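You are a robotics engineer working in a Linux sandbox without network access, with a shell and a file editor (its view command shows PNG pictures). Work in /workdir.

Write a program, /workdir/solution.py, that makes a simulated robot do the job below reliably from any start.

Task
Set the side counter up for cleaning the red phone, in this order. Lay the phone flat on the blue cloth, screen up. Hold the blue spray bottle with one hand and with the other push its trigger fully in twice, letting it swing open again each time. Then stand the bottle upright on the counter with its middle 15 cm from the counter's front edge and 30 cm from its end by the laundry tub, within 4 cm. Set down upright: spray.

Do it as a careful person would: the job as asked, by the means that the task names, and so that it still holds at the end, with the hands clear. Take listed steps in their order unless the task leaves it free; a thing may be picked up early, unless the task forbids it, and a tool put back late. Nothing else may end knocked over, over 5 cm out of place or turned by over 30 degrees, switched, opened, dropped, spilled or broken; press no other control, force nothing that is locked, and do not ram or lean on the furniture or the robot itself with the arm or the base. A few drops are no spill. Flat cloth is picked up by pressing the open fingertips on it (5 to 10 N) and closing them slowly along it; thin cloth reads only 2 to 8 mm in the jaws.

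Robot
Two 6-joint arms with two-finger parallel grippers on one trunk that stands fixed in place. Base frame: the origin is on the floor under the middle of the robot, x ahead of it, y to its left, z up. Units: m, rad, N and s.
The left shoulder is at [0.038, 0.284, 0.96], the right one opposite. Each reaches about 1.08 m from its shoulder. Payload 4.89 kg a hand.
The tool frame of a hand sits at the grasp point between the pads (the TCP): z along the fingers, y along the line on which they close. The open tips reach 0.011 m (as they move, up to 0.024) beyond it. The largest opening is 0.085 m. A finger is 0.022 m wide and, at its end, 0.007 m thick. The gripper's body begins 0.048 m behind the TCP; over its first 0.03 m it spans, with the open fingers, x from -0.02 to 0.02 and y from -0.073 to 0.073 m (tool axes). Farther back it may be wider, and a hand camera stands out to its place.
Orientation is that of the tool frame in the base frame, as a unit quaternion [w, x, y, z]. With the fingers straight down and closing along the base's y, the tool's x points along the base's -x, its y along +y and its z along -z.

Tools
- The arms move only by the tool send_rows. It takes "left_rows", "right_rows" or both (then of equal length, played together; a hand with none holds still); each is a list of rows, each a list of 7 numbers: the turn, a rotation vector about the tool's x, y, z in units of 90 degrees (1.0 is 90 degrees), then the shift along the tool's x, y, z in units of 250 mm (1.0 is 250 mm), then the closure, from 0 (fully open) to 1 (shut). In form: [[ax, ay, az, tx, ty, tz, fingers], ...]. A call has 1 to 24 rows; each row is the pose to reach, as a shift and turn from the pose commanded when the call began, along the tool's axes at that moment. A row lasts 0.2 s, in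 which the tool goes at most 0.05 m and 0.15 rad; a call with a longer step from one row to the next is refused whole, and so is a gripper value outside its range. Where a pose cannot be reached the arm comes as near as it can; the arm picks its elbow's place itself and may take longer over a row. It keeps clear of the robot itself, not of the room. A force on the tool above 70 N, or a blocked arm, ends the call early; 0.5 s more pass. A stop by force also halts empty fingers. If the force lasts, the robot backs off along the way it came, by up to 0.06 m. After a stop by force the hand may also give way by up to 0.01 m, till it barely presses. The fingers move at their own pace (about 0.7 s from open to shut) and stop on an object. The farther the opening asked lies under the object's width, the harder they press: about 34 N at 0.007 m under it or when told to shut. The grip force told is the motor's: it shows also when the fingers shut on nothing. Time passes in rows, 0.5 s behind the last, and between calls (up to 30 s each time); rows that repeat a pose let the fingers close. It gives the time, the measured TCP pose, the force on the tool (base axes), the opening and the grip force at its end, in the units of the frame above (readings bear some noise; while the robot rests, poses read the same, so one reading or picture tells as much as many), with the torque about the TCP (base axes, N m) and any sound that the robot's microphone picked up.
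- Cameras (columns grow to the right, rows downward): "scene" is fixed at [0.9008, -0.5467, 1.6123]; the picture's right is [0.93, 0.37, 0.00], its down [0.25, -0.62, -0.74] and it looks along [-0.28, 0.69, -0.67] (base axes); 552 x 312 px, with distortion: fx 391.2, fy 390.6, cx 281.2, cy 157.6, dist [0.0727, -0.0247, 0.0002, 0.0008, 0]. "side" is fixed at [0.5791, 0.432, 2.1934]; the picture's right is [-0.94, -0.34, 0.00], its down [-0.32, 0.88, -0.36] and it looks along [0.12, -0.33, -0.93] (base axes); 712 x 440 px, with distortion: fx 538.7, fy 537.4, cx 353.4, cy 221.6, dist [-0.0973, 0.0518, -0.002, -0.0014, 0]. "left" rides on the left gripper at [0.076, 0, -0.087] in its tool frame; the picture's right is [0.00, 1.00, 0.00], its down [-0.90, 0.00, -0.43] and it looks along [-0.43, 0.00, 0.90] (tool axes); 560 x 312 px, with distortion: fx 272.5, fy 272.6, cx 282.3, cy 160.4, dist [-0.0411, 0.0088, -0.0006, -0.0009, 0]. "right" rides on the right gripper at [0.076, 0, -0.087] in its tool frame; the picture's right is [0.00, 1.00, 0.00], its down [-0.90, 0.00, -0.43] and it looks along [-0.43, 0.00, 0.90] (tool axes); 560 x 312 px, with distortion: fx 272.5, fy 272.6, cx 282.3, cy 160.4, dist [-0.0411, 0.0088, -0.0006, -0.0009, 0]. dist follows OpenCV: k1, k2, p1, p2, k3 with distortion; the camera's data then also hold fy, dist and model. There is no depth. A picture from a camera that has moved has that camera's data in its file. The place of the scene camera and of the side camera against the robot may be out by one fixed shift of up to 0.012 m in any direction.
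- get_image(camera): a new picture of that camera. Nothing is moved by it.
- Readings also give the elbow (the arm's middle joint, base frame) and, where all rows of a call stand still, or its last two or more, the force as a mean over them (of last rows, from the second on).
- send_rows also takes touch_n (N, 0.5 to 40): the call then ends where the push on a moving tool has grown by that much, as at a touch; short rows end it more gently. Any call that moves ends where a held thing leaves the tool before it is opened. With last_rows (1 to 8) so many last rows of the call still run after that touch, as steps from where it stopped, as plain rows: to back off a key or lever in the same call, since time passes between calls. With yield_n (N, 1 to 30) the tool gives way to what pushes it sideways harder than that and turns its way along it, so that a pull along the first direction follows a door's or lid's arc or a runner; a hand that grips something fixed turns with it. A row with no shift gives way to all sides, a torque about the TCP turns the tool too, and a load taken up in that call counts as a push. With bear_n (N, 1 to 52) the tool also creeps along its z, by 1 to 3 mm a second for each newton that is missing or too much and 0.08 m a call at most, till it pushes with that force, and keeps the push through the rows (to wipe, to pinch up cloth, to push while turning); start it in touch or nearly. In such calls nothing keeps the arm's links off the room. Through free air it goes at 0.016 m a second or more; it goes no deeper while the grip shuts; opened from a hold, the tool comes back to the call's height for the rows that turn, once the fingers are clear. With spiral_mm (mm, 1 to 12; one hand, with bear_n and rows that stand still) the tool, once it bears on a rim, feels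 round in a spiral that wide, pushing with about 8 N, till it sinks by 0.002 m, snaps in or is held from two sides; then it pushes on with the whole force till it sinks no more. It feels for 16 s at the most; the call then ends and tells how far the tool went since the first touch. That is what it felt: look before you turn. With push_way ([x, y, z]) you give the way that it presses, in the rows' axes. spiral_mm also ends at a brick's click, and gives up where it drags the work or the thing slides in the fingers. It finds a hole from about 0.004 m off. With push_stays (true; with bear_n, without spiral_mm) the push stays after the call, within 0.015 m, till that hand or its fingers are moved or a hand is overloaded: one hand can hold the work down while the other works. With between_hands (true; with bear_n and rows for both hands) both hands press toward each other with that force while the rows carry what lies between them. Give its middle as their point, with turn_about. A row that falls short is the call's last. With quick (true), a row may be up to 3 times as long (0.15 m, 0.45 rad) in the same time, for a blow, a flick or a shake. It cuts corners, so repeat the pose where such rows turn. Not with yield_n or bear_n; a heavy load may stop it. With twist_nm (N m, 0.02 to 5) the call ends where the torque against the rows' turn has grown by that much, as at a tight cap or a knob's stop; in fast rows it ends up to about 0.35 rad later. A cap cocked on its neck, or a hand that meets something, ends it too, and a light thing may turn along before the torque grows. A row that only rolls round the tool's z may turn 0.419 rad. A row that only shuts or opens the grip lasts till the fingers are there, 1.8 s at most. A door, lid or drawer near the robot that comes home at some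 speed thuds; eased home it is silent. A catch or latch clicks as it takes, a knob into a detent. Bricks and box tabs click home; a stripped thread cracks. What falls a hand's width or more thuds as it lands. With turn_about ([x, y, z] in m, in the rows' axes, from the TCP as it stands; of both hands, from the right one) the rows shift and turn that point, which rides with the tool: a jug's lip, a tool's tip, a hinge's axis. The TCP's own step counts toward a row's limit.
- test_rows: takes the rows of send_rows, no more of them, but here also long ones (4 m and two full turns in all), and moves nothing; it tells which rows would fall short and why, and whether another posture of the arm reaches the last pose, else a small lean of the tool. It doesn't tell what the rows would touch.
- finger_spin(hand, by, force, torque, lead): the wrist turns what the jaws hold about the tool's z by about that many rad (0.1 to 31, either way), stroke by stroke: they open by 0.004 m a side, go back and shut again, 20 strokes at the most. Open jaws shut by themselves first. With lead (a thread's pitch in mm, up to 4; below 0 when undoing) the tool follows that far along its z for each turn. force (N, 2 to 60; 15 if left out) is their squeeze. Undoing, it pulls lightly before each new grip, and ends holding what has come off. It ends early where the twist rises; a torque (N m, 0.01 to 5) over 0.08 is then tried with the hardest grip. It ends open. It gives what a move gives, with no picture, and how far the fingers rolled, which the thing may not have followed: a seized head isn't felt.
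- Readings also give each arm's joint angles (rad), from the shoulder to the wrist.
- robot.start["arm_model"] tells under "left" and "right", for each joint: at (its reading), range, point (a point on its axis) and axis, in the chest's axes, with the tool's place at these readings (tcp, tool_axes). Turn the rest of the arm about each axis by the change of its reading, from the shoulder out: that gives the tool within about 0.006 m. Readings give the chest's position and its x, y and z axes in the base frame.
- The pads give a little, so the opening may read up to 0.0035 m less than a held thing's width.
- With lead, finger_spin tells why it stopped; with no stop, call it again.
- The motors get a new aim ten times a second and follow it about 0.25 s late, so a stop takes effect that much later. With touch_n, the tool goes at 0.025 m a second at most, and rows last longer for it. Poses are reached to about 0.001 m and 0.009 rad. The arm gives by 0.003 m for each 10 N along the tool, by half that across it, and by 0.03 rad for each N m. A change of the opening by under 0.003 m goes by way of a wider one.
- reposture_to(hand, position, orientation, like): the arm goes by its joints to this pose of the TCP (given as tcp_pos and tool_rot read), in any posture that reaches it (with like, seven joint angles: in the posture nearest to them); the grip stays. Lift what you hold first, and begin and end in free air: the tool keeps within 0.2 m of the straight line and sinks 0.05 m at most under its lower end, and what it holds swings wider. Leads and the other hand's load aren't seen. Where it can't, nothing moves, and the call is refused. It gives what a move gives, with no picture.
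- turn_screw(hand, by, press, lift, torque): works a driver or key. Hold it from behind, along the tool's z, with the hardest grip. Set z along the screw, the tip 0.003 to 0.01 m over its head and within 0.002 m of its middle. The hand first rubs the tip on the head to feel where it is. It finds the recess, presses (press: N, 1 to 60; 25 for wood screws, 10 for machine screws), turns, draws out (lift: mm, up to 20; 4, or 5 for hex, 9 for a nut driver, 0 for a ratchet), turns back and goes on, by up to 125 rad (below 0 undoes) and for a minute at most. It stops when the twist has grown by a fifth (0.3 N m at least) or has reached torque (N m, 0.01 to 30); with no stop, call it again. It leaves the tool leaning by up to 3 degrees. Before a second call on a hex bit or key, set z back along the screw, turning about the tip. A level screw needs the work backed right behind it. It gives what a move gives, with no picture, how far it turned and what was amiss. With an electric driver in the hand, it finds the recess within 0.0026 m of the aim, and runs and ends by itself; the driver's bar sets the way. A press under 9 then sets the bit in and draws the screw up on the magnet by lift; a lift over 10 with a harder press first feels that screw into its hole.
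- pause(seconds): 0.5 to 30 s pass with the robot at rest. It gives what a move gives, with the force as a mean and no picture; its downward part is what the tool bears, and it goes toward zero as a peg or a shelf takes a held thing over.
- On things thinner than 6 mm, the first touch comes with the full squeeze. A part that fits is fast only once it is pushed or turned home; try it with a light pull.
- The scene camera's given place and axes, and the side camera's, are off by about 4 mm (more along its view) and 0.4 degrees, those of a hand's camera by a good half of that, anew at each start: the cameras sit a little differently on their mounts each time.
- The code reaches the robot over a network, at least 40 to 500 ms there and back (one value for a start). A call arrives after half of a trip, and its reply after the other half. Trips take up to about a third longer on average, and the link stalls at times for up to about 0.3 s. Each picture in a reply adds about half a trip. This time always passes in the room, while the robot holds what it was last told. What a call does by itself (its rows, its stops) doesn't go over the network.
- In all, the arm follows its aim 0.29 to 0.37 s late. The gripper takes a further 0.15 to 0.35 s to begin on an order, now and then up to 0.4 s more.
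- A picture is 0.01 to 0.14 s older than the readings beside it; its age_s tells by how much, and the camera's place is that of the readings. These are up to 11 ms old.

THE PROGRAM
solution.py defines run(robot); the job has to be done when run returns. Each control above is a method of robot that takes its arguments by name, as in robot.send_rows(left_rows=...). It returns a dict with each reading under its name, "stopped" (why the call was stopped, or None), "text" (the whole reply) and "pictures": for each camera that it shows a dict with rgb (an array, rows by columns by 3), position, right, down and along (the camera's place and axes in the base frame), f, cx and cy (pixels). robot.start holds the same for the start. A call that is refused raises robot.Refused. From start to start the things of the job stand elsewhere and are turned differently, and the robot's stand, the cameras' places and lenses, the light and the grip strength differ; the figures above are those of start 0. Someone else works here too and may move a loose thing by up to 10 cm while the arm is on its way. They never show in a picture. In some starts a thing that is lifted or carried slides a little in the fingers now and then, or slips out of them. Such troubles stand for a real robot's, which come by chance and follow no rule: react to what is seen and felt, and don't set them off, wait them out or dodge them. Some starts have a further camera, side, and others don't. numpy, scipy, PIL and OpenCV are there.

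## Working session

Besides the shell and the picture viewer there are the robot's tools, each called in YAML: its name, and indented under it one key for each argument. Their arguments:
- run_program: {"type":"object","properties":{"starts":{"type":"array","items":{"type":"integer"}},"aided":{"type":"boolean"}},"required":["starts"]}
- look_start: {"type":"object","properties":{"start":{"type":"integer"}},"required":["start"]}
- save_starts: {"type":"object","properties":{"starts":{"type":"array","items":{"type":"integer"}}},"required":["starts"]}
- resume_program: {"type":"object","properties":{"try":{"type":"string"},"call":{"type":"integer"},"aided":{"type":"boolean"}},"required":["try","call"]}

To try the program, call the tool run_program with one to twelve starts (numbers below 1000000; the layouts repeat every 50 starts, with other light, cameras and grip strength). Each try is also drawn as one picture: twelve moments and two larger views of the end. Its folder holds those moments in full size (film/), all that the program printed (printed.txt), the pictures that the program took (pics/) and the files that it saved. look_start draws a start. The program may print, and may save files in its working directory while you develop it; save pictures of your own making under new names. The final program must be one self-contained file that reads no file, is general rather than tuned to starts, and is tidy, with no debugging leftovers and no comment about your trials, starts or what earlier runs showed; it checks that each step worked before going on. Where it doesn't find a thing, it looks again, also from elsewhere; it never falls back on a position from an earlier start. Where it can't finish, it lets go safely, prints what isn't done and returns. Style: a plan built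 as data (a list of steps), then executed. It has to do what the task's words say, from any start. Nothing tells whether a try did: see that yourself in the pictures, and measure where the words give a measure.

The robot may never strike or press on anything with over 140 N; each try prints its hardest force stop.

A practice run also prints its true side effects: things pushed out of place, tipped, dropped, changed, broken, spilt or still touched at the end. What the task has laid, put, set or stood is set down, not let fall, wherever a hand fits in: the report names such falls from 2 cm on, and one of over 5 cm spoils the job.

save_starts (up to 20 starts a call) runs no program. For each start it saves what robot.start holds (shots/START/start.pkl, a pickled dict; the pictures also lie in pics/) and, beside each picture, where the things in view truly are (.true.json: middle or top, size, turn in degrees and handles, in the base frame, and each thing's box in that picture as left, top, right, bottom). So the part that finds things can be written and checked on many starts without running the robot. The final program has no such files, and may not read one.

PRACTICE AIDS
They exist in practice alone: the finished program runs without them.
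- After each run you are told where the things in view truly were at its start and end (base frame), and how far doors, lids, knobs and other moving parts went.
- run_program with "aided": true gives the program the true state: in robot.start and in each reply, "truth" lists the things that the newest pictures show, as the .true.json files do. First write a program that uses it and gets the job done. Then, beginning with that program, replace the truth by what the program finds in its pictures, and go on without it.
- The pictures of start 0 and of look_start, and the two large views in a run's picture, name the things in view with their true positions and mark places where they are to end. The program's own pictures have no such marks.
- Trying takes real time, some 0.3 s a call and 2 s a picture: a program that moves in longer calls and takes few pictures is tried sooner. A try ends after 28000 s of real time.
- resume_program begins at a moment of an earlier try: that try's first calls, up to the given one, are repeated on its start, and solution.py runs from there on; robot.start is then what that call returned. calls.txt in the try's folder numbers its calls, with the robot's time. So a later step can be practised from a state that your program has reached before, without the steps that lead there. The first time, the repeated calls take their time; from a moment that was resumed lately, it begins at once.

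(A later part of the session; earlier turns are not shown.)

```bash
cd /workdir && sed -n 1,330p src/p3.py
```

```text
# ---------------------------------------------------------------- moving and looking

class Body:
    """The robot's readings and its elementary moves."""

    def __init__(self, robot):
        self.robot, self.now = robot, dict(robot.start)
        self.arms = {hand: Arm(robot.start, hand) for hand in HANDS}
        self.closure = {hand: 0.0 for hand in HANDS}

    def call(self, name, **arguments):
        try:
            reply = getattr(self.robot, name)(**arguments)
        except self.robot.Refused as refusal:
            raise Setback(f"{name} was refused: {refusal}") from refusal
        self.now.update(reply)
        return reply

    def tool(self, hand):
        w, x, y, z = self.now[hand + "_tool_rot"]
        return pose(Rotation.from_quat([x, y, z, w]).as_matrix(), self.now[hand + "_tcp_pos"])

    def joints(self, hand):
        return np.delete(self.now[hand + "_joint angles"], 2)

    def width(self, hand):
        return self.now[hand + "_grip_width"]

    def balls(self, hand):
        return self.arms[hand].balls(self.joints(hand), self.width(hand))

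    def force(self, hand, seconds=1.0):
        return np.array(self.call("pause", seconds=seconds)[hand + "_wrist_force"])

    def send(self, hand, poses, **guards):
        """Play poses as rows; gives the reason for an early stop, if any."""
        for first in range(0, len(poses), 24):
            steps = np.linalg.inv(self.tool(hand)) @ np.asarray(poses[first:first + 24])
            turns = Rotation.from_matrix(steps[:, :3, :3]).as_rotvec() / (np.pi / 2)
            rows = np.column_stack([turns, steps[:, :3, 3] / 0.25, np.full(len(steps), self.closure[hand])])
            stopped = self.call("send_rows", **{hand + "_rows": rows.tolist()}, **guards)["stopped"]
            if stopped:
                return stopped
        return None

    def follow(self, hand, poses, step, **guards):
        """Go along close-set poses, about step a row."""
        rows, last = [], self.tool(hand)
        for here, ahead in zip(poses, poses[1:]):
            if np.linalg.norm(ahead[:3, 3] - last[:3, 3]) > step \
                    or np.linalg.norm(turn_between(last, ahead)) > min(5 * step, 0.12):
                rows.append(here)
                last = here
        stopped = self.send(hand, rows + [poses[-1]], **guards)
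        if stopped:
            raise Setback(stopped)
        if np.linalg.norm(self.tool(hand)[:3, 3] - poses[-1][:3, 3]) > 0.015:
            raise Setback(f"the {hand} hand fell short")

    def slide(self, hand, to, step=0.015):
        """Go straight to a pose, and close in on it if the arm has not quite got there."""
        self.follow(hand, straight(self.tool(hand), to, step / 4), step)
        if np.linalg.norm(self.tool(hand)[:3, 3] - to[:3, 3]) > 0.0015:
            self.follow(hand, straight(self.tool(hand), to, 0.001), 0.003)

    def feel(self, hand, to, newtons):
        """Creep toward a pose until something pushes back; tells whether it did."""
        return bool(self.send(hand, straight(self.tool(hand), to, 0.002), touch_n=newtons))

    def fingers(self, hand, opening):
        self.closure[hand] = float(1 - opening / FULL_OPEN)
        self.call("send_rows", **{hand + "_rows": [[0, 0, 0, 0, 0, 0, self.closure[hand]]]})


class Eyes:
    """The two hand cameras."""

    def __init__(self, body):
        self.body, self.settings = body, {}

    def look(self, hand):
        body = self.body
        picture = Picture(body.call("get_image", camera=hand)["pictures"][hand], hand, body.tool(hand))
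        picture.hide([moved(picture.tool, part) for part in finger_parts(body.width(hand))], body.balls(OTHER[hand]))
        if hand in self.settings:
            picture.adjust(*self.settings[hand])
        return picture

    def calibrate(self, pictures):
        """Learn each camera's colour cast and seat from its first pictures of the counter."""
        for hand in set(HANDS) - set(self.settings):
            own = [picture for picture in pictures if picture.hand == hand]
            self.settings[hand] = counter_colour(own), seat_error(own)
            for picture in own:
                picture.adjust(*self.settings[hand])


def looking(eye, target):
    """The tool pose that puts its camera at eye, looking at target, upside down as on a hand pointing down."""
    return frame(target - eye, np.array([-1.0, 0, -0.5]), eye) \
        @ np.linalg.inv(frame(EYE_WAY, np.array([1.0, 0, 0]), EYE_AT))


# ---------------------------------------------------------------- the job

# Where the left hand's camera looks from and to (mirrored for the right).  A free hand waits at WAITING.
WAITING = ((0.40, 0.40, 1.42), (0.85, 0.12, 0.9))
TOURS = [[((0.48, 0.32, 1.36), (0.72, 0.30, 0.9)), ((0.52, 0.20, 1.42), (0.88, 0.08, 0.9)), WAITING],
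         [((0.55, 0.42, 1.40), (0.80, 0.25, 0.9)), ((0.44, 0.17, 1.36), (0.80, 0.12, 0.9)), WAITING]]

LOOKS_FROM = {"phone": (0.08, 0.045, 0.015), "bottle": (0.12, 0.085, 0.055, 0.025, 0.0)}   # back from the grip
LIFT = np.array([0.0, 0.0, 0.03, 0.0, 0.0])
BOTTLE_WEIGHT = 5.3
ON_CLOTH = 0.025   # how far the phone's middle may lie from the cloth's
TRIGGER_TOUCHED, TRIGGER_HOME, TRIGGER_MOST, TRIGGER_LEAST_TRAVEL = 3.0, 14.0, 19.0, 0.008

Hold = namedtuple("Hold", "hand name grip")


class Job:
    def __init__(self, robot):
        self.body = Body(robot)
        self.eyes = Eyes(self.body)
        self.counter = None       # pose of its front corner by the tub, x into the counter
        self.places = {}          # where the things were last seen
        self.surveyed = False     # whether all were seen since the last change
        self.failed_tours = 0
        self.hold = None          # a hand that is at a thing, with its grip
        self.approach = []        # that hand's pictures on its way in
        self.holding = False      # whether its fingers are shut on it
        self.unloaded = None      # that hand's force reading without the thing
        self.put_by_hand = set()  # the things that were last set down by hand
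        self.strokes = 0

    # ---- room to move

    def space(self, hand, opening, without=None, load=None, other=None):
        """The room for one arm, with the other one as it stands unless its balls are given."""
        if self.counter is None:
            blocks = [box(ROUGH_COUNTER, (0, -2, -1), (1, 1, 0.25))]
        else:
            blocks = [box(self.counter, *corners) for corners in KEEP_OUT]
        for name, shape in SHAPES.items():
            if name in self.places and name != without:
                blocks += [box(placed(self.places[name]), *corners) for corners in shape.blocks]
        other = self.body.balls(OTHER[hand]) if other is None else other
        return Space(self.body.arms[hand], blocks, other, opening, load)

    @staticmethod
    def viewpoint(hand, sight=WAITING):
        return looking(*np.array(sight) * (1, SIDE[hand], 1))

    def waiting(self, hand):
        arm = self.body.arms[hand]
        return arm.balls(arm.joints(self.viewpoint(hand)), FULL_OPEN)

    def travel(self, hand, to):
        """Take an empty hand to a pose, clear of everything."""
        here = self.body.tool(hand)
        if np.linalg.norm(here[:3, 3] - to[:3, 3]) < 0.005 and np.linalg.norm(turn_between(here, to)) < 0.02:
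            return
        goal = self.body.arms[hand].joints(to)
        space = self.space(hand, self.body.width(hand))
        way = free_route(space, self.body.joints(hand), goal) if np.isfinite(goal).all() else None
        if way is None:
            raise Setback(f"no clear way for the {hand} hand")
        self.body.follow(hand, way, 0.04)

    def retire(self, hand):
        self.travel(hand, self.viewpoint(hand))
        if self.body.closure[hand]:
            self.body.fingers(hand, FULL_OPEN)

    def on_counter(self, inward, along, yaws):
        """Places on the counter, so far from its front edge and from its end by the tub."""
        spots = [(self.counter @ (x, -y, 0, 1))[:3] for x, y in product(inward, along)]
        return np.array([(*spot, place_of(self.counter)[3] + yaw, 0) for spot, yaw in product(spots, yaws)])

    # ---- choosing grips and ways

    def plan_carry(self, hold, start, ends, with_way=True):
        """The best of the ends (places, extra costs) to carry a thing to: (cost, place, way), or None."""
        hand, name, grip = hold
        places, extra = ends(hand)
        other = self.waiting(OTHER[hand])
        loaded = self.space(hand, grip.width, name, balls_moved(np.linalg.inv(grip.pose), SHAPES[name].balls), other)
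        empty = self.space(hand, grip.opening, name, other=other)
        down = placed(places) @ grip.pose
        costs = extra + np.linalg.norm(places[:, :2] - start[:2], axis=1) + 0.2 * np.abs(wrap(places[:, 3] - start[3]))
        for share, space, at in ((1, loaded, down), (0.3, empty, down), (0.3, loaded, shifted(down, LIFT[:3])),
                                 (0.3, empty, backed(down, LOOKS_FROM[name][0]))):
            some = np.isfinite(costs)
            costs[some] += share * space.cost(at[some], True)
        for index in np.argsort(costs)[:np.isfinite(costs).sum()][:9:4]:
            way = carry_route(loaded, grip.pose, start + LIFT, places[index] + LIFT, self.counter) if with_way else ()
            if way is not None:
                return costs[index], places[index], way
        return None

    def pick_cost(self, hold, places):
        hand, name, grip = hold
        space = self.space(hand, grip.opening, name, other=self.waiting(OTHER[hand]))
        at = placed(places) @ grip.pose
        return grip.cost + space.cost(at, name == "phone") \
            + 0.3 * (space.cost(shifted(at, LIFT[:3]), True) + space.cost(backed(at, LOOKS_FROM[name][0])))

    def options(self, name, grips, legs, limit=np.inf):
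        """Holds, the best first, to take a thing with and carry it to each of the legs' ends, with their costs."""
        def total(hold, with_way):
            start = self.places[name]
            cost = float(self.pick_cost(hold, start))
            for ends in legs:
                plan = self.plan_carry(hold, start, ends, with_way) if cost < limit else None
                if plan is None:
                    return np.inf
                cost, start = cost + plan[0], plan[1]
            return cost

        holds = [Hold(hand, name, grip) for hand, grip in product(HANDS, grips)]
        costs = np.array([total(hold, False) for hold in holds])
        for index in np.argsort(costs)[:6]:
            if costs[index] < limit and total(holds[index], True) < limit:
                trace("CHOSE", name, holds[index].hand, round(costs[index], 2))
                yield holds[index], costs[index]

    def choose(self, *arguments):
        return next((hold for hold, _ in self.options(*arguments)), None)

    # ---- where things go

    def cloth_ends(self, _):
        cloth = self.places["cloth"]
        places = np.array([(*cloth[:2], self.counter[2, 3] + CLOTH_THICK, cloth[3] + yaw, 0) for yaw in ALL_YAWS])
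        return places, np.zeros(len(places))

    def pump_ends(self, hand):
        """Over the middle of the counter, the nozzle pointing ahead and across toward the other hand."""
        places = self.on_counter((0.12, 0.16, 0.2), (0.38, 0.42, 0.46), -SIDE[hand] * deg(np.arange(25, 76, 10)))
        return places, self.push_costs(OTHER[hand], placed(places + LIFT), np.zeros((1, 4))).min(-1)

    def goal_ends(self, _):
        places = self.on_counter([FROM_FRONT], [FROM_END], ALL_YAWS)
        places[:, :3] -= BOTTLE_MIDDLE * heading(places[:, 3])
        return places, np.zeros(len(places))

    def staging_ends(self, lanes=None):
        """Places from which the bottle is easily taken by its collar, clear of the cloth and of one of the lanes."""
        places = self.on_counter((0.08, 0.15, 0.22, 0.28, 0.34), (0.22, 0.38, 0.45, 0.52, 0.58, 0.64), ALL_YAWS)
        places = places[np.linalg.norm(places[:, :2] - self.places["cloth"][:2], axis=1) > 0.15]
        costs = np.min([self.pick_cost(Hold(hand, "bottle", grip), places)
                        + 0.4 * np.abs(wrap(places[:, 3] + SIDE[hand] * deg(50)))
                        for hand in HANDS for grip in collar_grips()[:10:2]], axis=0)
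        if lanes is not None:
            bottles = balls_moved(placed(places), SHAPES["bottle"].balls)
            gaps = np.array([[balls_apart(balls, lane) for lane, _ in lanes] for balls in bottles])
            crowding = np.where(gaps > 0.02, 4 * short_of(gaps, 0.08), np.inf)
            costs = costs.clip(0, 8) + (crowding + [cost for _, cost in lanes]).min(1)
        return lambda _: (places, costs)

    def next_ends(self):
        """Where to stand the bottle: in its place if that is due and in reach, else where it is easily taken."""
        places, costs = self.staging_ends()(None)
        if self.is_pumped():
            goals, free = self.goal_ends(None)
            places, costs = np.vstack([goals, places]), np.concatenate([free, costs + 4])
        return lambda _: (places, costs)

    def phone_lanes(self):
        """Ways to bring the phone to the cloth, were the bottle not there: the balls that each sweeps, and its cost."""
        bottle, lanes = self.places.pop("bottle"), []
        for hold, cost in self.options("phone", phone_grips(), [self.cloth_ends]):
            _, end, way = self.plan_carry(hold, self.places["phone"], self.cloth_ends)
            arm, grip = self.body.arms[hold.hand], hold.grip.pose
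            way = np.vstack([placed([self.places["phone"], end]) @ grip, way[::3]])
            balls = [arm.balls(arm.joints(way), FULL_OPEN), balls_moved(way @ np.linalg.inv(grip), SHAPES["phone"].balls)]
            lanes.append((np.concatenate(balls, 1).reshape(-1, 4), cost))
        self.places["bottle"] = bottle
        return lanes

    def push_costs(self, hand, bottle, other=None):
        """The cost of each way for shut fingers to come to the trigger of a bottle and push it."""
        space, ats = self.space(hand, 0.0, "bottle", other=other), bottle[..., None, :, :] @ trigger_touches(hand)
        ahead = bottle[..., None, :3, 0]
        return (space.cost(shifted(ats, -0.012 * ahead)) + space.cost(shifted(backed(ats, 0.1), 0.02 * ahead))) / 2

    # ---- looking

    def locate(self, pictures):
        """Note where the pictures show the things; gives the names of those that they do not show."""
        found = {"bottle": find_bottle(pictures, self.counter), "phone": find_flat(pictures, "phone", self.counter)}
        if found["phone"] is not None:
            found["cloth"] = find_cloth(pictures, self.counter, placed(found["phone"]))
        self.places.update({name: place for name, place in found.items() if place is not None})
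        trace("FOUND", found)
        return [name for name, place in found.items() if place is None]

    def look_closely(self):
        """Fit the place of the thing to be taken to a new close picture; it is a setback if it is no longer there."""
        hand, name, _ = self.hold
        before = self.places[name]
        self.approach.append(self.eyes.look(hand))
        if name in FLAT_SIZES:
            place = fit_flat(self.approach[-1:], name, before)
        else:
            guess = placed([*before[:2], self.counter[2, 3], *before[3:]])
            at = fit_bottle(self.approach, [guess], STANDING if self.bottle_stands() else FALLEN)
            place = place_of(at) if at is not None and shows_bottle(self.approach[-1:], at) else None
        trace("CLOSE", name, place)
        if place is None or np.linalg.norm(place[:2] - before[:2]) > 0.02:
            raise Setback(f"the {name} is not where it was")
        self.places[name] = place

    def held_pose(self):
        return self.body.tool(self.hold.hand) @ np.linalg.inv(self.hold.grip.pose)

    def note_grip(self, at):
        """Take the held thing to be at this pose now, and as wide as the fingers read."""
        hand, name, grip = self.hold
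        grip = grip._replace(pose=np.linalg.inv(at) @ self.body.tool(hand), width=self.body.width(hand))
        self.hold = Hold(hand, name, grip)

    def sight_held_bottle(self, hands):
        """Look how the bottle sits in the fingers; gives the pictures, or None if they do not show it."""
        pictures = [self.eyes.look(hand) for hand in hands]
        tool = self.body.tool(self.hold.hand)
        pinch = backed(tool, -0.012)[:3, 3]
        guesses = [shifted(pivoted(self.held_pose(), pinch, Rotation.from_rotvec(swung * tool[:3, 1])), -sunk * UP)
                   for swung, sunk in product(deg(np.arange(-18, 19, 6)), np.arange(0, 0.04, 0.005))]
```

```bash
cd /workdir && sed -n 330,640p src/p3.py
```

```text
                   for swung, sunk in product(deg(np.arange(-18, 19, 6)), np.arange(0, 0.04, 0.005))]
        at = fit_bottle(pictures, guesses, IN_HAND)
        trace("SIGHT", at)
        if at is None:
            return None
        self.note_grip(at)
        return pictures

    # ---- handling

    def take(self, hold):
        """Go in for a thing, looking at it on the way, grip it and lift it."""
        hand, name, grip = hold
        body = self.body
        self.retire(OTHER[hand])
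        self.put_by_hand.discard(name)
        target = lambda: placed(self.places[name]) @ grip.pose
        self.travel(hand, backed(target(), LOOKS_FROM[name][0]))
        if grip.opening < FULL_OPEN:
            body.fingers(hand, grip.opening)
        self.hold, self.approach = hold, []
        self.look_closely()
        for back in LOOKS_FROM[name][1:]:
            body.slide(hand, backed(target(), back))
            self.look_closely()
        if name == "phone":
            self.straddle_phone(hand, target())
        else:
            body.slide(hand, target())
        self.unloaded = body.force(hand)
        body.fingers(hand, 0)
        self.holding = True
        self.check_grip(0.006)
        self.note_grip(placed(self.places[name]))
        body.slide(hand, shifted(body.tool(hand), LIFT[:3]), 0.008)
        self.check_load()

    def straddle_phone(self, hand, grip_at):
        """Feel for the counter beside the phone, then draw back so that the closing tips just clear it."""
        body = self.body
        swing = tip_reach(PHONE_WIDTH) - tip_reach(FULL_OPEN)
        body.slide(hand, backed(grip_at, 0.008), 0.004)
        if not body.feel(hand, backed(grip_at, -swing - 0.015), 3):
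            raise Setback("the counter was not felt beside the phone")
        touch = body.tool(hand)
        height = moved(touch, np.array([(x, 0, tip_reach(FULL_OPEN)) for x in (-0.011, 0.011)]))[:, 2].min()
        trace("TOUCH", height)
        body.slide(hand, backed(touch, swing + 0.0012), 0.003)
        if abs(height - self.counter[2, 3]) > 0.015:
            raise Setback("the fingers met something above the counter")
        self.places["phone"][2] = height
        self.look_closely()
        if abs(moved(np.linalg.inv(placed(self.places["phone"])), touch[None, :3, 3])[0, 1]) > 0.006:
            raise Setback("the phone is not between the fingers")
        self.counter[2, 3] = height

    def check_grip(self, tolerance=0.0035):
        hand, name, grip = self.hold
        trace("GRIP", self.body.width(hand))
        if abs(self.body.width(hand) - grip.width) > tolerance:
            raise Setback(f"the {name} is not properly between the fingers")

    def check_load(self):
        """Make sure that the thing is in the fingers and, if heavy enough to tell, hangs free."""
        load = (self.unloaded - self.body.force(self.hold.hand))[2]
        trace("LOAD", load)
        self.check_grip()
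        if self.hold.name == "bottle" and self.held_pose()[2, 2] > np.cos(UPRIGHT) and load < 0.4 * BOTTLE_WEIGHT:
            raise Setback("the hand does not bear the bottle's weight")

    def carry(self, ends):
        """Bring what is held over the best of the ends, a short stretch at a time, feeling for anything in the way."""
        hand, name, _ = self.hold
        plan = self.plan_carry(self.hold, place_of(self.held_pose()) - LIFT, ends)
        if plan is None:
            raise Setback(f"no clear way to carry the {name}")
        way = np.vstack([straight(self.body.tool(hand), plan[2][0], 0.004), plan[2]])
        for stretch in np.array_split(way, len(way) // 9 + 1):
            self.body.follow(hand, stretch, 0.012, touch_n=4)
            self.check_grip()
        self.check_load()
        self.places[name] = place_of(self.held_pose())

    def set_down(self):
        """Level what is held, lower it until the counter bears it, let go and draw back."""
        hand, name, _ = self.hold
        body = self.body
        if name == "bottle":
            self.sight_held_bottle(HANDS)
        place = np.append(place_of(self.held_pose())[:4], 0)
        body.slide(hand, placed(place) @ self.hold.grip.pose, 0.005)
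        place[2] = self.counter[2, 3]
        borne = name == "bottle" and (self.unloaded - body.force(hand))[2] < 0.2 * BOTTLE_WEIGHT
        borne = borne or body.feel(hand, shifted(placed(place) @ self.hold.grip.pose, -0.012 * UP), 5)
        trace("DOWN", borne, self.held_pose()[2, 3] - place[2], body.now["stopped"])
        self.places[name] = place
        self.let_go()
        if not borne:
            raise Setback(f"the counter was not felt under the {name}")
        self.put_by_hand.add(name)

    def let_go(self):
        hand, name, grip = self.hold
        self.body.fingers(hand, grip.opening)
        self.hold, self.holding, self.surveyed = None, False, False
        self.body.slide(hand, backed(self.body.tool(hand), LOOKS_FROM[name][0]))

    def bring(self, hold, ends):
        self.take(hold)
        self.carry(ends)

    def restand_bottle(self, ends):
        hold = self.choose("bottle", collar_grips() + head_grips() + neck_grips() + broadside_grips(), [ends])
        if hold is None:
            raise Setback("no way to take the bottle")
        self.bring(hold, ends)
        self.set_down()

    def stroke(self, hand, inward):
        """Push the trigger in small steps until, after its travel, it is felt to stand against its stop."""
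        body = self.body
        free, pushes, reaches = body.force(hand, 2), [0.0, 0.0], [-np.inf, -np.inf]
        while np.mean(pushes[-2:]) < (TRIGGER_HOME if reaches[-1] < reaches[-2] + 0.0008 else TRIGGER_MOST):
            if len(pushes) > 22 or body.send(hand, [shifted(body.tool(hand), 0.0025 * inward)]):
                raise Setback("the trigger's stop was not felt")
            pushes.append((free - body.force(hand, 0.6)) @ inward)
            reaches.append((body.tool(hand) - body.tool(OTHER[hand]))[:3, 3] @ inward)
            self.check_grip()
        trace("PUSH", np.round(pushes, 1), np.round(np.array(reaches) * 1000, 1), self.eyes.look(hand) and "")
        if reaches[-1] - reaches[np.argmax(np.array(pushes) > TRIGGER_TOUCHED)] < TRIGGER_LEAST_TRAVEL:
            raise Setback("what the fingers pushed did not give way like the trigger")
        self.strokes += 1

    def check_trigger_open(self, hand):
        pictures = self.sight_held_bottle([hand])
        if pictures is None:
            raise Setback("the bottle is not seen in the hand")
        scores = [bottle_score(pictures, self.held_pose(), swing) for swing in (0.0, TRIGGER_SWING)]
        trace("OPEN", scores)
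        if scores[0] <= scores[1]:
            raise Setback("the trigger is not seen to stand open")

    def make_safe(self):
        """After a setback: put down whatever is still held, draw back and see what stands around the hand."""
        self.surveyed = False
        if self.hold is None:
            return
        self.body.call("pause", seconds=1.5)
        if self.holding and self.body.width(self.hold.hand) > 0.01:
            self.set_down()
        else:
            self.let_go()
        self.locate([self.eyes.look(hand) for hand in HANDS])

    # ---- the steps

    def survey(self):
        """Look the counter over with both hands, from other viewpoints after a tour that missed something."""
        tour = TOURS[self.failed_tours % len(TOURS)]
        if self.counter is not None and not self.failed_tours:
            tour = tour[1:]
        hands = sorted(HANDS, key=lambda hand: self.body.tool(hand)[2, 3])
        for hand in hands if self.counter is not None else ():
            self.retire(hand)
        pictures = []
        for sight, hand in product(tour, hands):
            self.travel(hand, self.viewpoint(hand, sight))
            pictures.append(self.eyes.look(hand))
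        self.eyes.calibrate(pictures)
        if self.counter is None:
            self.counter = find_counter(pictures)
        missing = ["counter"] if self.counter is None else self.locate(pictures)
        if missing:
            self.failed_tours += 1
            raise Setback("not seen: " + ", ".join(missing))
        self.surveyed, self.failed_tours = True, 0

    def raise_bottle(self):
        self.restand_bottle(self.next_ends())

    def lay_phone(self):
        """Bring the phone to the cloth; where the bottle is in the way, first stand that aside."""
        hold = self.choose("phone", phone_grips(), [self.cloth_ends], 4.5)
        if hold is None:
            lanes, bottle = self.phone_lanes(), balls_moved(placed(self.places["bottle"]), SHAPES["bottle"].balls)
            if lanes and balls_apart(bottle, lanes[0][0]) < 0.025:
                self.restand_bottle(self.staging_ends(lanes))
                return
            hold = self.choose("phone", phone_grips(), [self.cloth_ends])
        if hold is None:
            raise Setback("no way to bring the phone to the cloth")
        self.bring(hold, self.cloth_ends)
        cloth = find_cloth([self.eyes.look(hand) for hand in HANDS], self.counter, self.held_pose())
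        trace("CLOTH", cloth)
        if cloth is None:
            raise Setback("the cloth is not seen")
        self.places["cloth"] = cloth
        if np.linalg.norm((cloth - self.places["phone"])[:2]) > ON_CLOTH / 2:
            self.carry(self.cloth_ends)
        self.set_down()

    def hold_bottle(self):
        """Take the bottle by its collar; where that cannot be reached, first stand it where it can."""
        hold = self.choose("bottle", collar_grips(), [self.pump_ends, self.goal_ends], 8)
        if hold is None:
            self.restand_bottle(self.next_ends())
        else:
            self.bring(hold, self.pump_ends)

    def pump(self):
        body, hand = self.body, OTHER[self.hold.hand]
        costs = self.push_costs(hand, self.held_pose())
        if not np.isfinite(costs).any():
            raise Setback("no way to reach the trigger")
        touch = trigger_touches(hand)[costs.argmin()]
        before = lambda gap: self.held_pose() @ shifted(touch, (gap, 0, 0))
        body.fingers(hand, 0)
        self.travel(hand, backed(before(0.02), 0.1))
        try:
            self.check_trigger_open(hand)
            body.slide(hand, before(0.02))
            self.check_trigger_open(hand)
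            while self.strokes < STROKES:
                self.check_load()
                clear = body.tool(hand)
                try:
                    body.slide(hand, before(0.005), 0.004)
                    self.stroke(hand, -self.held_pose()[:3, 0])
                finally:
                    body.slide(hand, clear, 0.005)
                self.check_trigger_open(hand)
        finally:
            body.slide(hand, backed(body.tool(hand), max(0.1 - np.linalg.norm((body.tool(hand) - before(0.02))[:3, 3]), 0)))
            self.retire(hand)

    def stand_bottle(self):
        if self.holding:
            self.carry(self.goal_ends)
            self.set_down()
        else:
            self.restand_bottle(self.next_ends())

    # ---- whether they are done

    def bottle_stands(self):
        return "bottle" in self.places and abs(self.places["bottle"][4]) < UPRIGHT

    def phone_is_laid(self):
        return "phone" in self.put_by_hand \
            and np.linalg.norm(self.places["phone"][:2] - self.places["cloth"][:2]) < ON_CLOTH

    def is_pumped(self):
        return self.strokes >= STROKES

    def bottle_is_placed(self):
        if "bottle" not in self.put_by_hand:
            return False
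        middle = self.places["bottle"][:3] + BOTTLE_MIDDLE * heading(self.places["bottle"][3])
        return np.linalg.norm((middle - self.on_counter([FROM_FRONT], [FROM_END], [0])[0, :3])[:2]) < GOAL_TOLERANCE / 2


# The first step that is not done is the next one to do, so the survey comes round again after each change.
Step = namedtuple("Step", "title do done")
PLAN = [
    Step("look the counter over, hands clear", Job.survey, lambda job: job.surveyed),
    Step("stand the bottle up if it has fallen", Job.raise_bottle, Job.bottle_stands),
    Step("lay the phone on the cloth", Job.lay_phone, Job.phone_is_laid),
    Step("hold the bottle", Job.hold_bottle, lambda job: job.holding or job.is_pumped()),
    Step("push the trigger fully in twice", Job.pump, Job.is_pumped),
    Step("stand the bottle in its place", Job.stand_bottle, Job.bottle_is_placed),
]
MOST_STEPS, MOST_SETBACKS = 45, 14


def attempt(title, action, *arguments):
    """Run an action; a setback is printed and gives False."""
    try:
        action(*arguments)
    except Setback as setback:
        print(f"{title}: {setback}")
        return False
    return True


def run(robot):
    job, setbacks = Job(robot), 0
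    for _ in range(MOST_STEPS):
        step = next((step for step in PLAN if not step.done(job)), None)
        if step is None:
            print("The job is done.")
            return
        trace("STEP", step.title)
        if not attempt(step.title, step.do, job):
            setbacks += 1
            attempt("make safe", job.make_safe)
            if setbacks == MOST_SETBACKS:
                break
    attempt("make safe", job.make_safe)
    for hand in HANDS:
        attempt("draw back", job.retire, hand)
    print("Not done:", "; ".join(step.title for step in PLAN[1:] if not step.done(job)) or "the last look")
```

```bash
cd /workdir && for f in tail.py knock.py fake.py tr.sh lm.py rl.py ev.py ov.py fb.py edit1.py bf.py; do echo "#### $f"; cat dev/$f; done; ls runs
```

```text
#### tail.py


# ---- development harness (not part of the final program)
import pickle as _pickle
np.set_printoptions(precision=3, suppress=True, linewidth=220)
_LOG, _JOB, _TRUTH = [], [], {}
def _tpose():
    t, g = _TRUTH["alcohol spray"], _TRUTH.get("alcohol spray trigger")
    c = np.array(t["centre"]); yaw = wrap(deg(t["yaw"] + 180))
    if t.get("tilt", 0) < 1.5 or g is None: return turned(c - 0.0095 * heading(yaw) - 0.1122 * UP, yaw)
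    R = Rotation.align_vectors([g["axis"], unit(np.array(g["pivot"]) - c)], [(0, 1, 0), unit([0.027, 0, 0.0908])])[0].as_matrix()
    return pose(R, c - R @ [0.0095, 0, 0.1122])
def _tplace(n):
    try:
        if n == "phone":
            t = _TRUTH["red phone"]; return np.array([*t["centre"][:2], t["centre"][2] - 0.004, wrap(deg(t["yaw"] + 90)), deg(t.get("tilt", 0))])
        if n == "cloth": return np.array(_TRUTH["screen cloth"]["centre"])
        return place_of(_tpose())
    except KeyError: return None
def trace(*a):
    a = list(a)
    if a[0] == "SIGHT" and a[1] is not None: a = ["SIGHT", place_of(a[1]), "tilt", round(np.degrees(np.arccos(min(a[1][2, 2], 1))), 1), "| T", _tplace("bottle")]
    if a[0] == "CLOSE": a += ["| T", _tplace(a[1])]
    if a[0] == "FOUND": a = ["FOUND"] + [f"{n} {v} T {_tplace(n)};" for n, v in a[1].items()]
    with open("trace.txt", "a") as f: _print(_JOB[0].body.now["t"] if _JOB else "", f"#{len(_LOG) - 1}", *a, file=f)
_print = print
def print(*a):
    trace("PRINT", *a); _print(*[str(x)[:130] for x in a])
_look, _init, _run = Eyes.look, Job.__init__, run
def _logged(self, hand):
    p = _look(self, hand); fresh = {t["name"]: t for t in self.body.now.get("truth", [])}; _TRUTH.update(fresh)
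    import sys
    _LOG.append(dict(cam=hand, tag=sys._getframe(1).f_code.co_name, pic=p.data, truth=fresh, st={k: v for k, v in self.body.now.items() if k not in ("pictures", "truth", "text")}))
    if _LOG[-1]["tag"] == "stroke": trace("TRIGGER", fresh.get("alcohol spray trigger", {}).get("now"))
    return p
def _made(self, robot): _init(self, robot); _JOB.append(self)
Eyes.look, Job.__init__ = _logged, _made
def run(robot):
    try: _run(robot)
    finally: _pickle.dump(_LOG, open("log.pkl", "wb"))
#### knock.py

# ---- development only: knock the bottle over once the phone is laid
_knocked = []
def _knock(job):
    _knocked.append(1)
    B = placed(job.places["bottle"]); b = job.places["bottle"]; best = []
    for side in (1, -1):
        way = side * B[:3, 1]; head = b[:3] + 0.25 * way
        if head[0] < 0.63 or head[1] > job.counter[1, 3] - 0.17 or np.linalg.norm((head - job.places["cloth"][:3])[:2]) < 0.14: continue
        for hand in HANDS:
            sp = job.space(hand, 0.0, "bottle")
            for h in ALL_YAWS:
                for p in deg([20, 40, 60, 80]):
                    if heading(h) @ way < -0.3 and p < 1.3: continue
                    a = backed(aimed(h, p, b[:3] + 0.205 * UP - 0.06 * way), 0.01); c = shifted(a, 0.145 * way)
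                    cost = job.space(hand, 0.0).cost(a) + sp.cost(c) + sp.cost(backed(c, 0.1)) + 3 * (side == KNOCK_SIDE)
                    best.append((float(cost), hand, a, c))
    if not best: print("no knock"); return
    cost, hand, a, c = min(best, key=lambda t: t[0]); trace("KNOCK", cost, hand)
    if not np.isfinite(cost): print("no knock"); return
    job.body.fingers(hand, 0); job.travel(hand, a); job.body.slide(hand, c, 0.012); job.body.call("pause", seconds=2)
    job.body.slide(hand, backed(c, 0.1)); job.surveyed = False
    job.locate([job.eyes.look(h) for h in HANDS])
KNOCK_SIDE = 1
PLAN.insert(3, Step("KNOCK", _knock, lambda job: bool(_knocked)))
#### fake.py
"""kinematic dry run of the aided build, on saved or random layouts"""
import sys,json,glob,pickle,time,io,contextlib,importlib.util
import numpy as np
def load(path='solution.py'):
    sp=importlib.util.spec_from_file_location('sol',path); m=importlib.util.module_from_spec(sp); sp.loader.exec_module(m); return m
class Fake:
    class Refused(Exception): pass
    def __init__(s,m,n,seed=None):
        s.m=m; s.start=pickle.load(open(f'shots/{n}/start.pkl','rb')); T={}
        for f in glob.glob(f'shots/{n}/pics/*.true.json'):
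            for t in json.load(open(f))['things']: T[t['name']]=t
        s.T=T; s.dy=T['side counter']['top'][1]-0.13
        p=T['red phone']; b=T['alcohol spray']; yaw=np.radians(b['yaw']+180)
        s.P={'phone':m.placed([*p['centre'][:2],0.896,np.radians(p['yaw']+90),0]),'bottle':m.placed([*(np.array(b['centre'])-0.0095*m.heading(yaw))[:2],0.896,yaw,0])}
        if seed is not None:
            r=np.random.default_rng(seed); cl=np.array(T['screen cloth']['centre'][:2])
            while 1:
                a=np.array([r.uniform(0.64,0.95),r.uniform(-0.03,0.28)+s.dy]); c=np.array([r.uniform(0.64,0.99),r.uniform(-0.08,0.28)+s.dy]); ya,yc=r.uniform(-np.pi,np.pi,2)
                if np.linalg.norm(a-c)>0.14 and np.linalg.norm(a-cl)>0.17 and np.linalg.norm(c-cl)>0.118 and c[0]+0.026+0.033*max(np.cos(yc),-0.5*np.cos(yc))<1.017: break
            s.P={'phone':m.placed([*a,0.896,ya,0]),'bottle':m.placed([*c,0.896,yc,0])}
            if seed>=1000:
                s.P['phone']=m.placed([*cl,0.896,ya,0]); C=m.turned([0.6,0.51+s.dy,0.896],0.0)
                blocks=[m.box(C,*k) for k in m.KEEP_OUT[1:]]+[m.box(s.P['phone'],*m.SHAPES['phone'].blocks[0])]
                while 1:
                    c=np.array([r.uniform(0.68,0.92),r.uniform(-0.05,0.25)+s.dy]); yc=r.uniform(-np.pi,np.pi); sd=r.choice([1,-1])
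                    for lean in np.radians(np.arange(20,96,5)):
                        B=m.placed([*c,0.896,yc,sd*lean]); b=m.balls_moved(B,m.SHAPES['bottle'].balls); g=[(m.outside(b[:,:3],k)-b[:,3]).min() for k in blocks]
                        if g[0]<-0.005: break
                    if min(g[1:])>0 and b[:,0].min()>0.6 and lean>0.4: break
                s.P['bottle']=B
        s.P0={k:m.place_of(v).round(3) for k,v in s.P.items()}
        s.hold=None; s.st=dict(s.start); s.arms={h:m.Arm(s.start,h) for h in m.HANDS}; s.start['truth']=s.truth(); s.rows=0; s.picks=[]; s.cl={'left':0,'right':0}
    def truth(s):
        m=s.m; T=s.T; p=m.place_of(s.P['phone']); T['red phone'].update(centre=list((p[:3]+[0,0,0.004]).round(4)),yaw=round(np.degrees(p[3])-90,1))
        B=s.P['bottle']; T['alcohol spray'].update(centre=list((B@[0.0095,0,0.1122,1])[:3].round(4)),yaw=round(np.degrees(m.place_of(B)[3])+180,1))
        T['alcohol spray trigger'].update(axis=list(B[:3,1]),pivot=list((B@[0.0365,0,0.203,1])[:3]))
        return [dict(t) for t in T.values()]
    def tool(s,h):
        w,x,y,z=s.st[h+'_tool_rot']; return s.m.pose(s.m.Rotation.from_quat([x,y,z,w]).as_matrix(),s.st[h+'_tcp_pos'])
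    def send_rows(s,**k):
        m=s.m; s.st['stopped']=None
        for h in m.HANDS:
            if h+'_rows' not in k: continue
            B=s.tool(h); last=np.eye(4); assert len(k[h+'_rows'])<=24
            for r in k[h+'_rows']:
                D=m.pose(m.Rotation.from_rotvec(np.array(r[:3])*np.pi/2).as_matrix(),np.array(r[3:6])*0.25)
                assert np.linalg.norm(D[:3,3]-last[:3,3])<0.05 and np.linalg.norm(m.turn_between(D,last))<0.15,'long row'
                last=D; T=B@D; s.rows+=1; s.st['t']=round(s.st['t']+0.2,1)
                if 'touch_n' in k:
                    low=(T@s.hold[2])[2,3] if s.hold and s.hold[0]==h else m.moved(T,np.array([(x,0,0.011) for x in(-0.011,0.011)]))[:,2].min()
                    if low<0.8955: T=m.shifted(T,[0,0,0.896-low]); s.st['stopped']='touch'
                a=s.arms[h]; lo,hi=a.low.copy(),a.high.copy(); a.low=lo-0.08; a.high=hi+0.08; q=a.joints(T); a.low,a.high=lo,hi
                assert np.isfinite(q).all(),'unreachable row'
                x,y,z,w=m.Rotation.from_matrix(T[:3,:3]).as_quat()
                s.st[h+'_tcp_pos']=list(T[:3,3]); s.st[h+'_tool_rot']=[w,x,y,z]; s.st[h+'_joint angles']=list(np.insert(q,2,0))
                if s.hold and s.hold[0]==h: s.P[s.hold[1]]=T@s.hold[2]
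                if s.st['stopped']: break
            c=r[6]
            if c!=s.cl[h]:
                s.cl[h]=c; w=0.085*(1-c)
                if s.hold and s.hold[0]==h: s.hold=None
                if c==1:
                    for n,pt,ww in(('phone',[0,0,0.015,1],0.073),('bottle',[0,0,0.171,1],0.033),('bottle',[0,0,0.147,1],0.028),('bottle',[0,0,0.207,1],0.024)):
                        if np.linalg.norm((s.P[n]@pt)[:3]-m.backed(T,-0.013*(n!='phone'))[:3,3])<(0.018 if n=='phone' else 0.008):
                            s.hold=(h,n,np.linalg.inv(T)@s.P[n]); w=ww; z=s.hold[2][2,:3]; s.picks.append(f'{h[0]}:{n}{ww*1000:.0f} p{np.degrees(np.arcsin(-T[2,2])):.0f} h{np.degrees(np.arctan2(z[1],z[0])):.0f}'); break
                s.st[h+'_grip_width']=w
        return s.out()
    def out(s):
        m=s.m
        for h in m.HANDS:
            F=np.zeros(3)
            if s.hold and s.hold[0]==h and s.P[s.hold[1]][2,3]>0.9: F[2]=-{'phone':1.8,'bottle':5.3}[s.hold[1]]
            if s.hold and s.hold[0]!=h and s.hold[1]=='bottle':
                p=(np.linalg.inv(s.P['bottle'])@s.tool(h))[:3,3]
                if abs(p[1])<0.03 and p[0]<0.06: F=s.P['bottle'][:3,0]*(5+(0.06-p[0])*900)
            s.st[h+'_wrist_force']=list(F)
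        return dict(s.st,pictures={},truth=s.truth())
    def get_image(s,camera): return dict(s.out(),pictures={camera:None})
    def pause(s,**k): return s.out()
def stub(m,f):
    """truth in place of vision"""
    notes=[]
    m.trace=lambda *a: notes.append(f'{a[1][0]}{a[2][0]}{a[3]}') if a[0]=='CHOSE' else None
    m.Eyes.look=lambda s,h:None; m.Eyes.calibrate=lambda s,p:None
    m.find_counter=lambda p:m.turned([0.6,0.51+f.dy,0.896],0.0)
    def flat(n,near=None):
        if n=='cloth': return np.array([*f.T['screen cloth']['centre'][:2],0.896,0.0,0])
        return m.place_of(f.P['phone'])
    m.find_flat=lambda p,n,c:flat(n); m.find_cloth=lambda p,c,a:flat('cloth'); m.fit_flat=lambda p,n,c:flat(n)
    m.find_bottle=lambda p,c:m.place_of(f.P['bottle']); m.fit_bottle=lambda p,a,s:f.P['bottle'].copy(); m.bottle_score=lambda p,a,s=0:-s; m.shows_bottle=lambda p,a:True
    return notes
def one(a):
    m=load(a[2]); f=Fake(m,a[0],a[1]); notes=stub(m,f); buf=io.StringIO(); t=time.time()
    try:
        with contextlib.redirect_stdout(buf): m._run(f)
    except Exception as e:
        import traceback; buf.write('crash '+traceback.format_exc().replace('\n',' | ')[-700:])
    bad=list(dict.fromkeys(l for l in buf.getvalue().split('\n') if l and 'is done' not in l))
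    return f'{a[0]} {a[1]} {time.time()-t:.0f}s ph {f.P0["phone"][[0,1,3]].round(2)} bo {f.P0["bottle"][[0,1,3,4]].round(2)} {" ".join(f.picks)} | {" ".join(notes)} {bad or ""}'
if __name__=='__main__':
    from multiprocessing import Pool
    a,b=int(sys.argv[2]),int(sys.argv[3])
    jobs=[(n%20,n if sys.argv[1]=='rand' else None,sys.argv[4] if len(sys.argv)>4 else 'solution.py') for n in range(a,b)]
    with Pool(2) as p:
        for r in p.imap(one,jobs): print(r,flush=True)
#### tr.sh
#!/bin/bash
# tr.sh run from to : trace between times, without the chatter
awk -v a=${2:-0} -v b=${3:-99999} '$1>=a && $1<=b' /workdir/runs/$1/trace.txt | awk '{ if ($3=="GRIP") { if (last!=$4) print; last=$4 } else print }' | grep -v ' Q ' | cut -c1-${4:-230}
#### lm.py
"""montage from logs: lm.py out.png cols run:idx,idx ..."""
import pickle,sys,numpy as np,cv2,glob
ims=[]
for a in sys.argv[3:]:
    r,ix=a.split(':'); L=pickle.load(open(glob.glob(f'runs/*{r}/log.pkl')[-1],'rb'))
    for i in ix.split(','):
        e=L[int(i)]; im=e['pic']['rgb'][...,::-1].copy()
        if im.shape[1]!=560: im=cv2.resize(im,(560,int(im.shape[0]*560/im.shape[1])))
        cv2.putText(im,f"{r} {i} {e['cam']} {e['tag']}",(5,16),0,0.5,(0,0,255),1); ims.append(im)
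h=max(i.shape[0] for i in ims); w=560; c=int(sys.argv[2]); r=(len(ims)+c-1)//c
M=np.zeros((r*h,c*w,3),np.uint8)
for k,i in enumerate(ims): M[k//c*h:k//c*h+i.shape[0],k%c*w:k%c*w+i.shape[1]]=i
cv2.imwrite(sys.argv[1],M)
#### rl.py
"""replay logged pictures through the current vision"""
import sys,pickle,glob,numpy as np; sys.path.insert(0,'dev')
from fake import load
m=load()
class R:
    class Refused(Exception): pass
def pics(run):
    L=pickle.load(open(glob.glob(f'runs/*{run}/log.pkl')[-1],'rb'))
    L=[e for e in L if e['cam'] in m.HANDS][2:] if L[0]['tag']!='survey' else L
    r=R(); r.start=pickle.load(open('shots/0/start.pkl','rb')); b=m.Body(r); e=m.Eyes(b)
    def get(i):
        r.get_image=lambda camera: dict(L[i]['st'],pictures={camera:L[i]['pic']})
        return m._look(e,L[i]['cam'])
    first=[get(i) for i in range(6)]; e.calibrate(first)
    return L,get,b,first
#### ev.py
"""ev.py map run:idx,... picture beside evidence"""
import sys; sys.path.insert(0,'dev')
from rl import *
import cv2
m.trace=lambda *a: None
rows=[]
for a in sys.argv[2:]:
    run,ix=a.split(':'); L,get,b,first=pics(run)
    for i in map(int,ix.split(',')):
        p=get(i); e=p.maps[sys.argv[1]].clip(-1,1)
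        v=np.dstack([(1-np.abs(e))*128+(e<0)*-e*255*0,(1-np.abs(e))*128+(e>0)*e*255,(1-np.abs(e))*128+(e<0)*-e*255]).astype(np.uint8)
        rows.append(np.hstack([p.data['rgb'][...,::-1],v]))
cv2.imwrite('dev/m1.png',np.vstack(rows))
#### ov.py
"""ov.py run:idx,... picture with the bottle model at the true pose (green), and the evidence under it"""
import sys; sys.path.insert(0,'dev')
from rl import *
import cv2
m.trace=lambda *a: None
rows=[]
for a in sys.argv[1:]:
    run,ix=a.split(':'); L,get,b,first=pics(run)
    for i in map(int,ix.split(',')):
        p=get(i); m._TRUTH.update(L[i]['truth']); t=m._tplace('bottle'); at=m.placed(t)
        im=p.data['rgb'][...,::-1].copy()
        for c,corners in m.bottle_parts(): cv2.polylines(im,[cv2.convexHull((p.project(m.moved(at,corners))*16).astype(np.int32))],True,(0,255,0),1,shift=4)
        f=m.fit_bottle([p],[at],m.FALLEN); print(i,t,None if f is None else m.place_of(f)-t)
        v=np.dstack([(p.maps['blue'].clip(-1,1)+1)*127,p.known*60,(p.maps['orange'].clip(-1,1)+1)*127]).astype(np.uint8)
        rows.append(np.hstack([im,v]))
cv2.imwrite('dev/m1.png',np.vstack(rows))
#### fb.py
import sys; sys.path.insert(0,'dev')
from rl import *
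import time
Q=[]
m.trace=lambda *a: Q.append(a[1][1:])
for d in sorted(glob.glob('runs/00[457]*'))[::-1]:
    L,get,b,first=pics(d[5:]); C=m.find_counter(first)
    groups=[list(range(6))]
    if d.endswith('007_start0'): groups+=[[51,52],[53,54,55,56],list(range(57,63)),list(range(63,69)),[40,41],[42,43,44,45]]; C[2,3]=0.896
    for g in groups:
        for i in g: m._TRUTH.update(L[i]['truth'])
        Q.clear(); t=time.time(); p=m.find_bottle([get(i) for i in g],C); T=m._tplace('bottle')
        print(d[5:],g[0],f'{time.time()-t:.1f}s',T,None if p is None else m.wrap(p-T),Q)
#### edit1.py
def sub(s,a,b,n=1):
    assert s.count(a)>=1,a
    assert n==0 or s.count(a)==n,(a,s.count(a))
    return s.replace(a,b)
def between(s,a,b,new):
    i=s.index(a); j=s.index(b,i); return s[:i]+new+s[j:]
#### bf.py
"""replay bottle approaches with fit variants"""
import sys; sys.path.insert(0,'dev')
from rl import *
import time
m.trace=lambda *a: None
def seqs(runs):
    for d in runs:
        L,get,b,first=pics(d); cur=[]; n=0
        for i,e in enumerate(L+[None]):
            ok=False
            if e is not None and e['tag'] in('look_closely','refine','ref','close') or (e is not None and e['tag'].startswith('ref')):
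                m._TRUTH.update(e['truth']); t=m._tplace('bottle'); tcp=np.array(e['st'][e['cam']+'_tcp_pos'])
                tz=m.Rotation.from_quat(np.roll(e['st'][e['cam']+'_tool_rot'],-1)).as_matrix()[:,2]
                d3=t[:3]+[0,0,0.16]-tcp
                ok=np.linalg.norm(d3-tz*(d3@tz))<0.03 and 0<d3@tz<0.16
            if ok: cur.append((i,t))
            else:
                if len(cur)>=3 and n<2: n+=1; yield d,[get(i) for i,_ in cur],cur[-1][1]
                cur=[]
def report(variants,runs):
    S=list(seqs(runs)); rng=np.random.default_rng(0); E={k:[] for k in variants}
    for d,P,t in S:
        init=t[:4]+[*rng.normal(size=2)*0.003,0,rng.normal()*0.04]; line=f'{d:12s} n{len(P)} p{np.degrees(np.arcsin(-P[-1].tool[2,2])):3.0f} h{np.degrees(m.wrap(np.arctan2(P[-1].tool[1,2],P[-1].tool[0,2])-t[3])):4.0f}'
        for k,v in variants.items():
            r=v(P,init.copy())
            if r is None: line+=' | None'; continue
            e=r-t[:4]; y=P[-1].tool[:3,1]; f=np.cross(y,m.UP); f*=np.sign(f@P[-1].tool[:3,2]+1e-9)
            e=[e[:3]@f*1e3,e[:3]@y*1e3,e[2]*1e3,np.degrees(m.wrap(e[3]))]; E[k].append(e); line+=' | %5.1f %4.1f %4.1f %4.1f'%tuple(e)
        print(line,flush=True)
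    for k,e in E.items(): print(k,'mean',np.mean(e,0).round(1),'rms',np.sqrt(np.mean(np.square(e),0)).round(1),'max',np.abs(e).max(0).round(1))
def chain(P,p,dz=0,slack=None):
    z=p[2]+dz; p=np.append(p,0)
    for i in range(len(P)):
        p[2]=z
        a=m.fit_bottle(P[:i+1],[m.placed(p)],m.STANDING if slack is None else slack)
        if a is None or not m.shows_bottle(P[i:i+1],a): return None
        p=m.place_of(a)
    return p[:4]
RUNS=[d[5:] for d in sorted(glob.glob('runs/*')) if d[5:8] not in('002','003','006','008')]
if __name__=='__main__':
    report({'0':chain,'+5':lambda P,p:chain(P,p,0.005),'-5':lambda P,p:chain(P,p,-0.005)},RUNS)
002_start0
003_start0
004_start1
004_start4
005_start10
005_start11
005_start2
005_start5
005_start6
005_start7
005_start8
005_start9
006_start0
006_start1
007_start0
007_start2
007_start5
007_start7
008_start0
009_start12
009_start14
009_start8
009_start9
```

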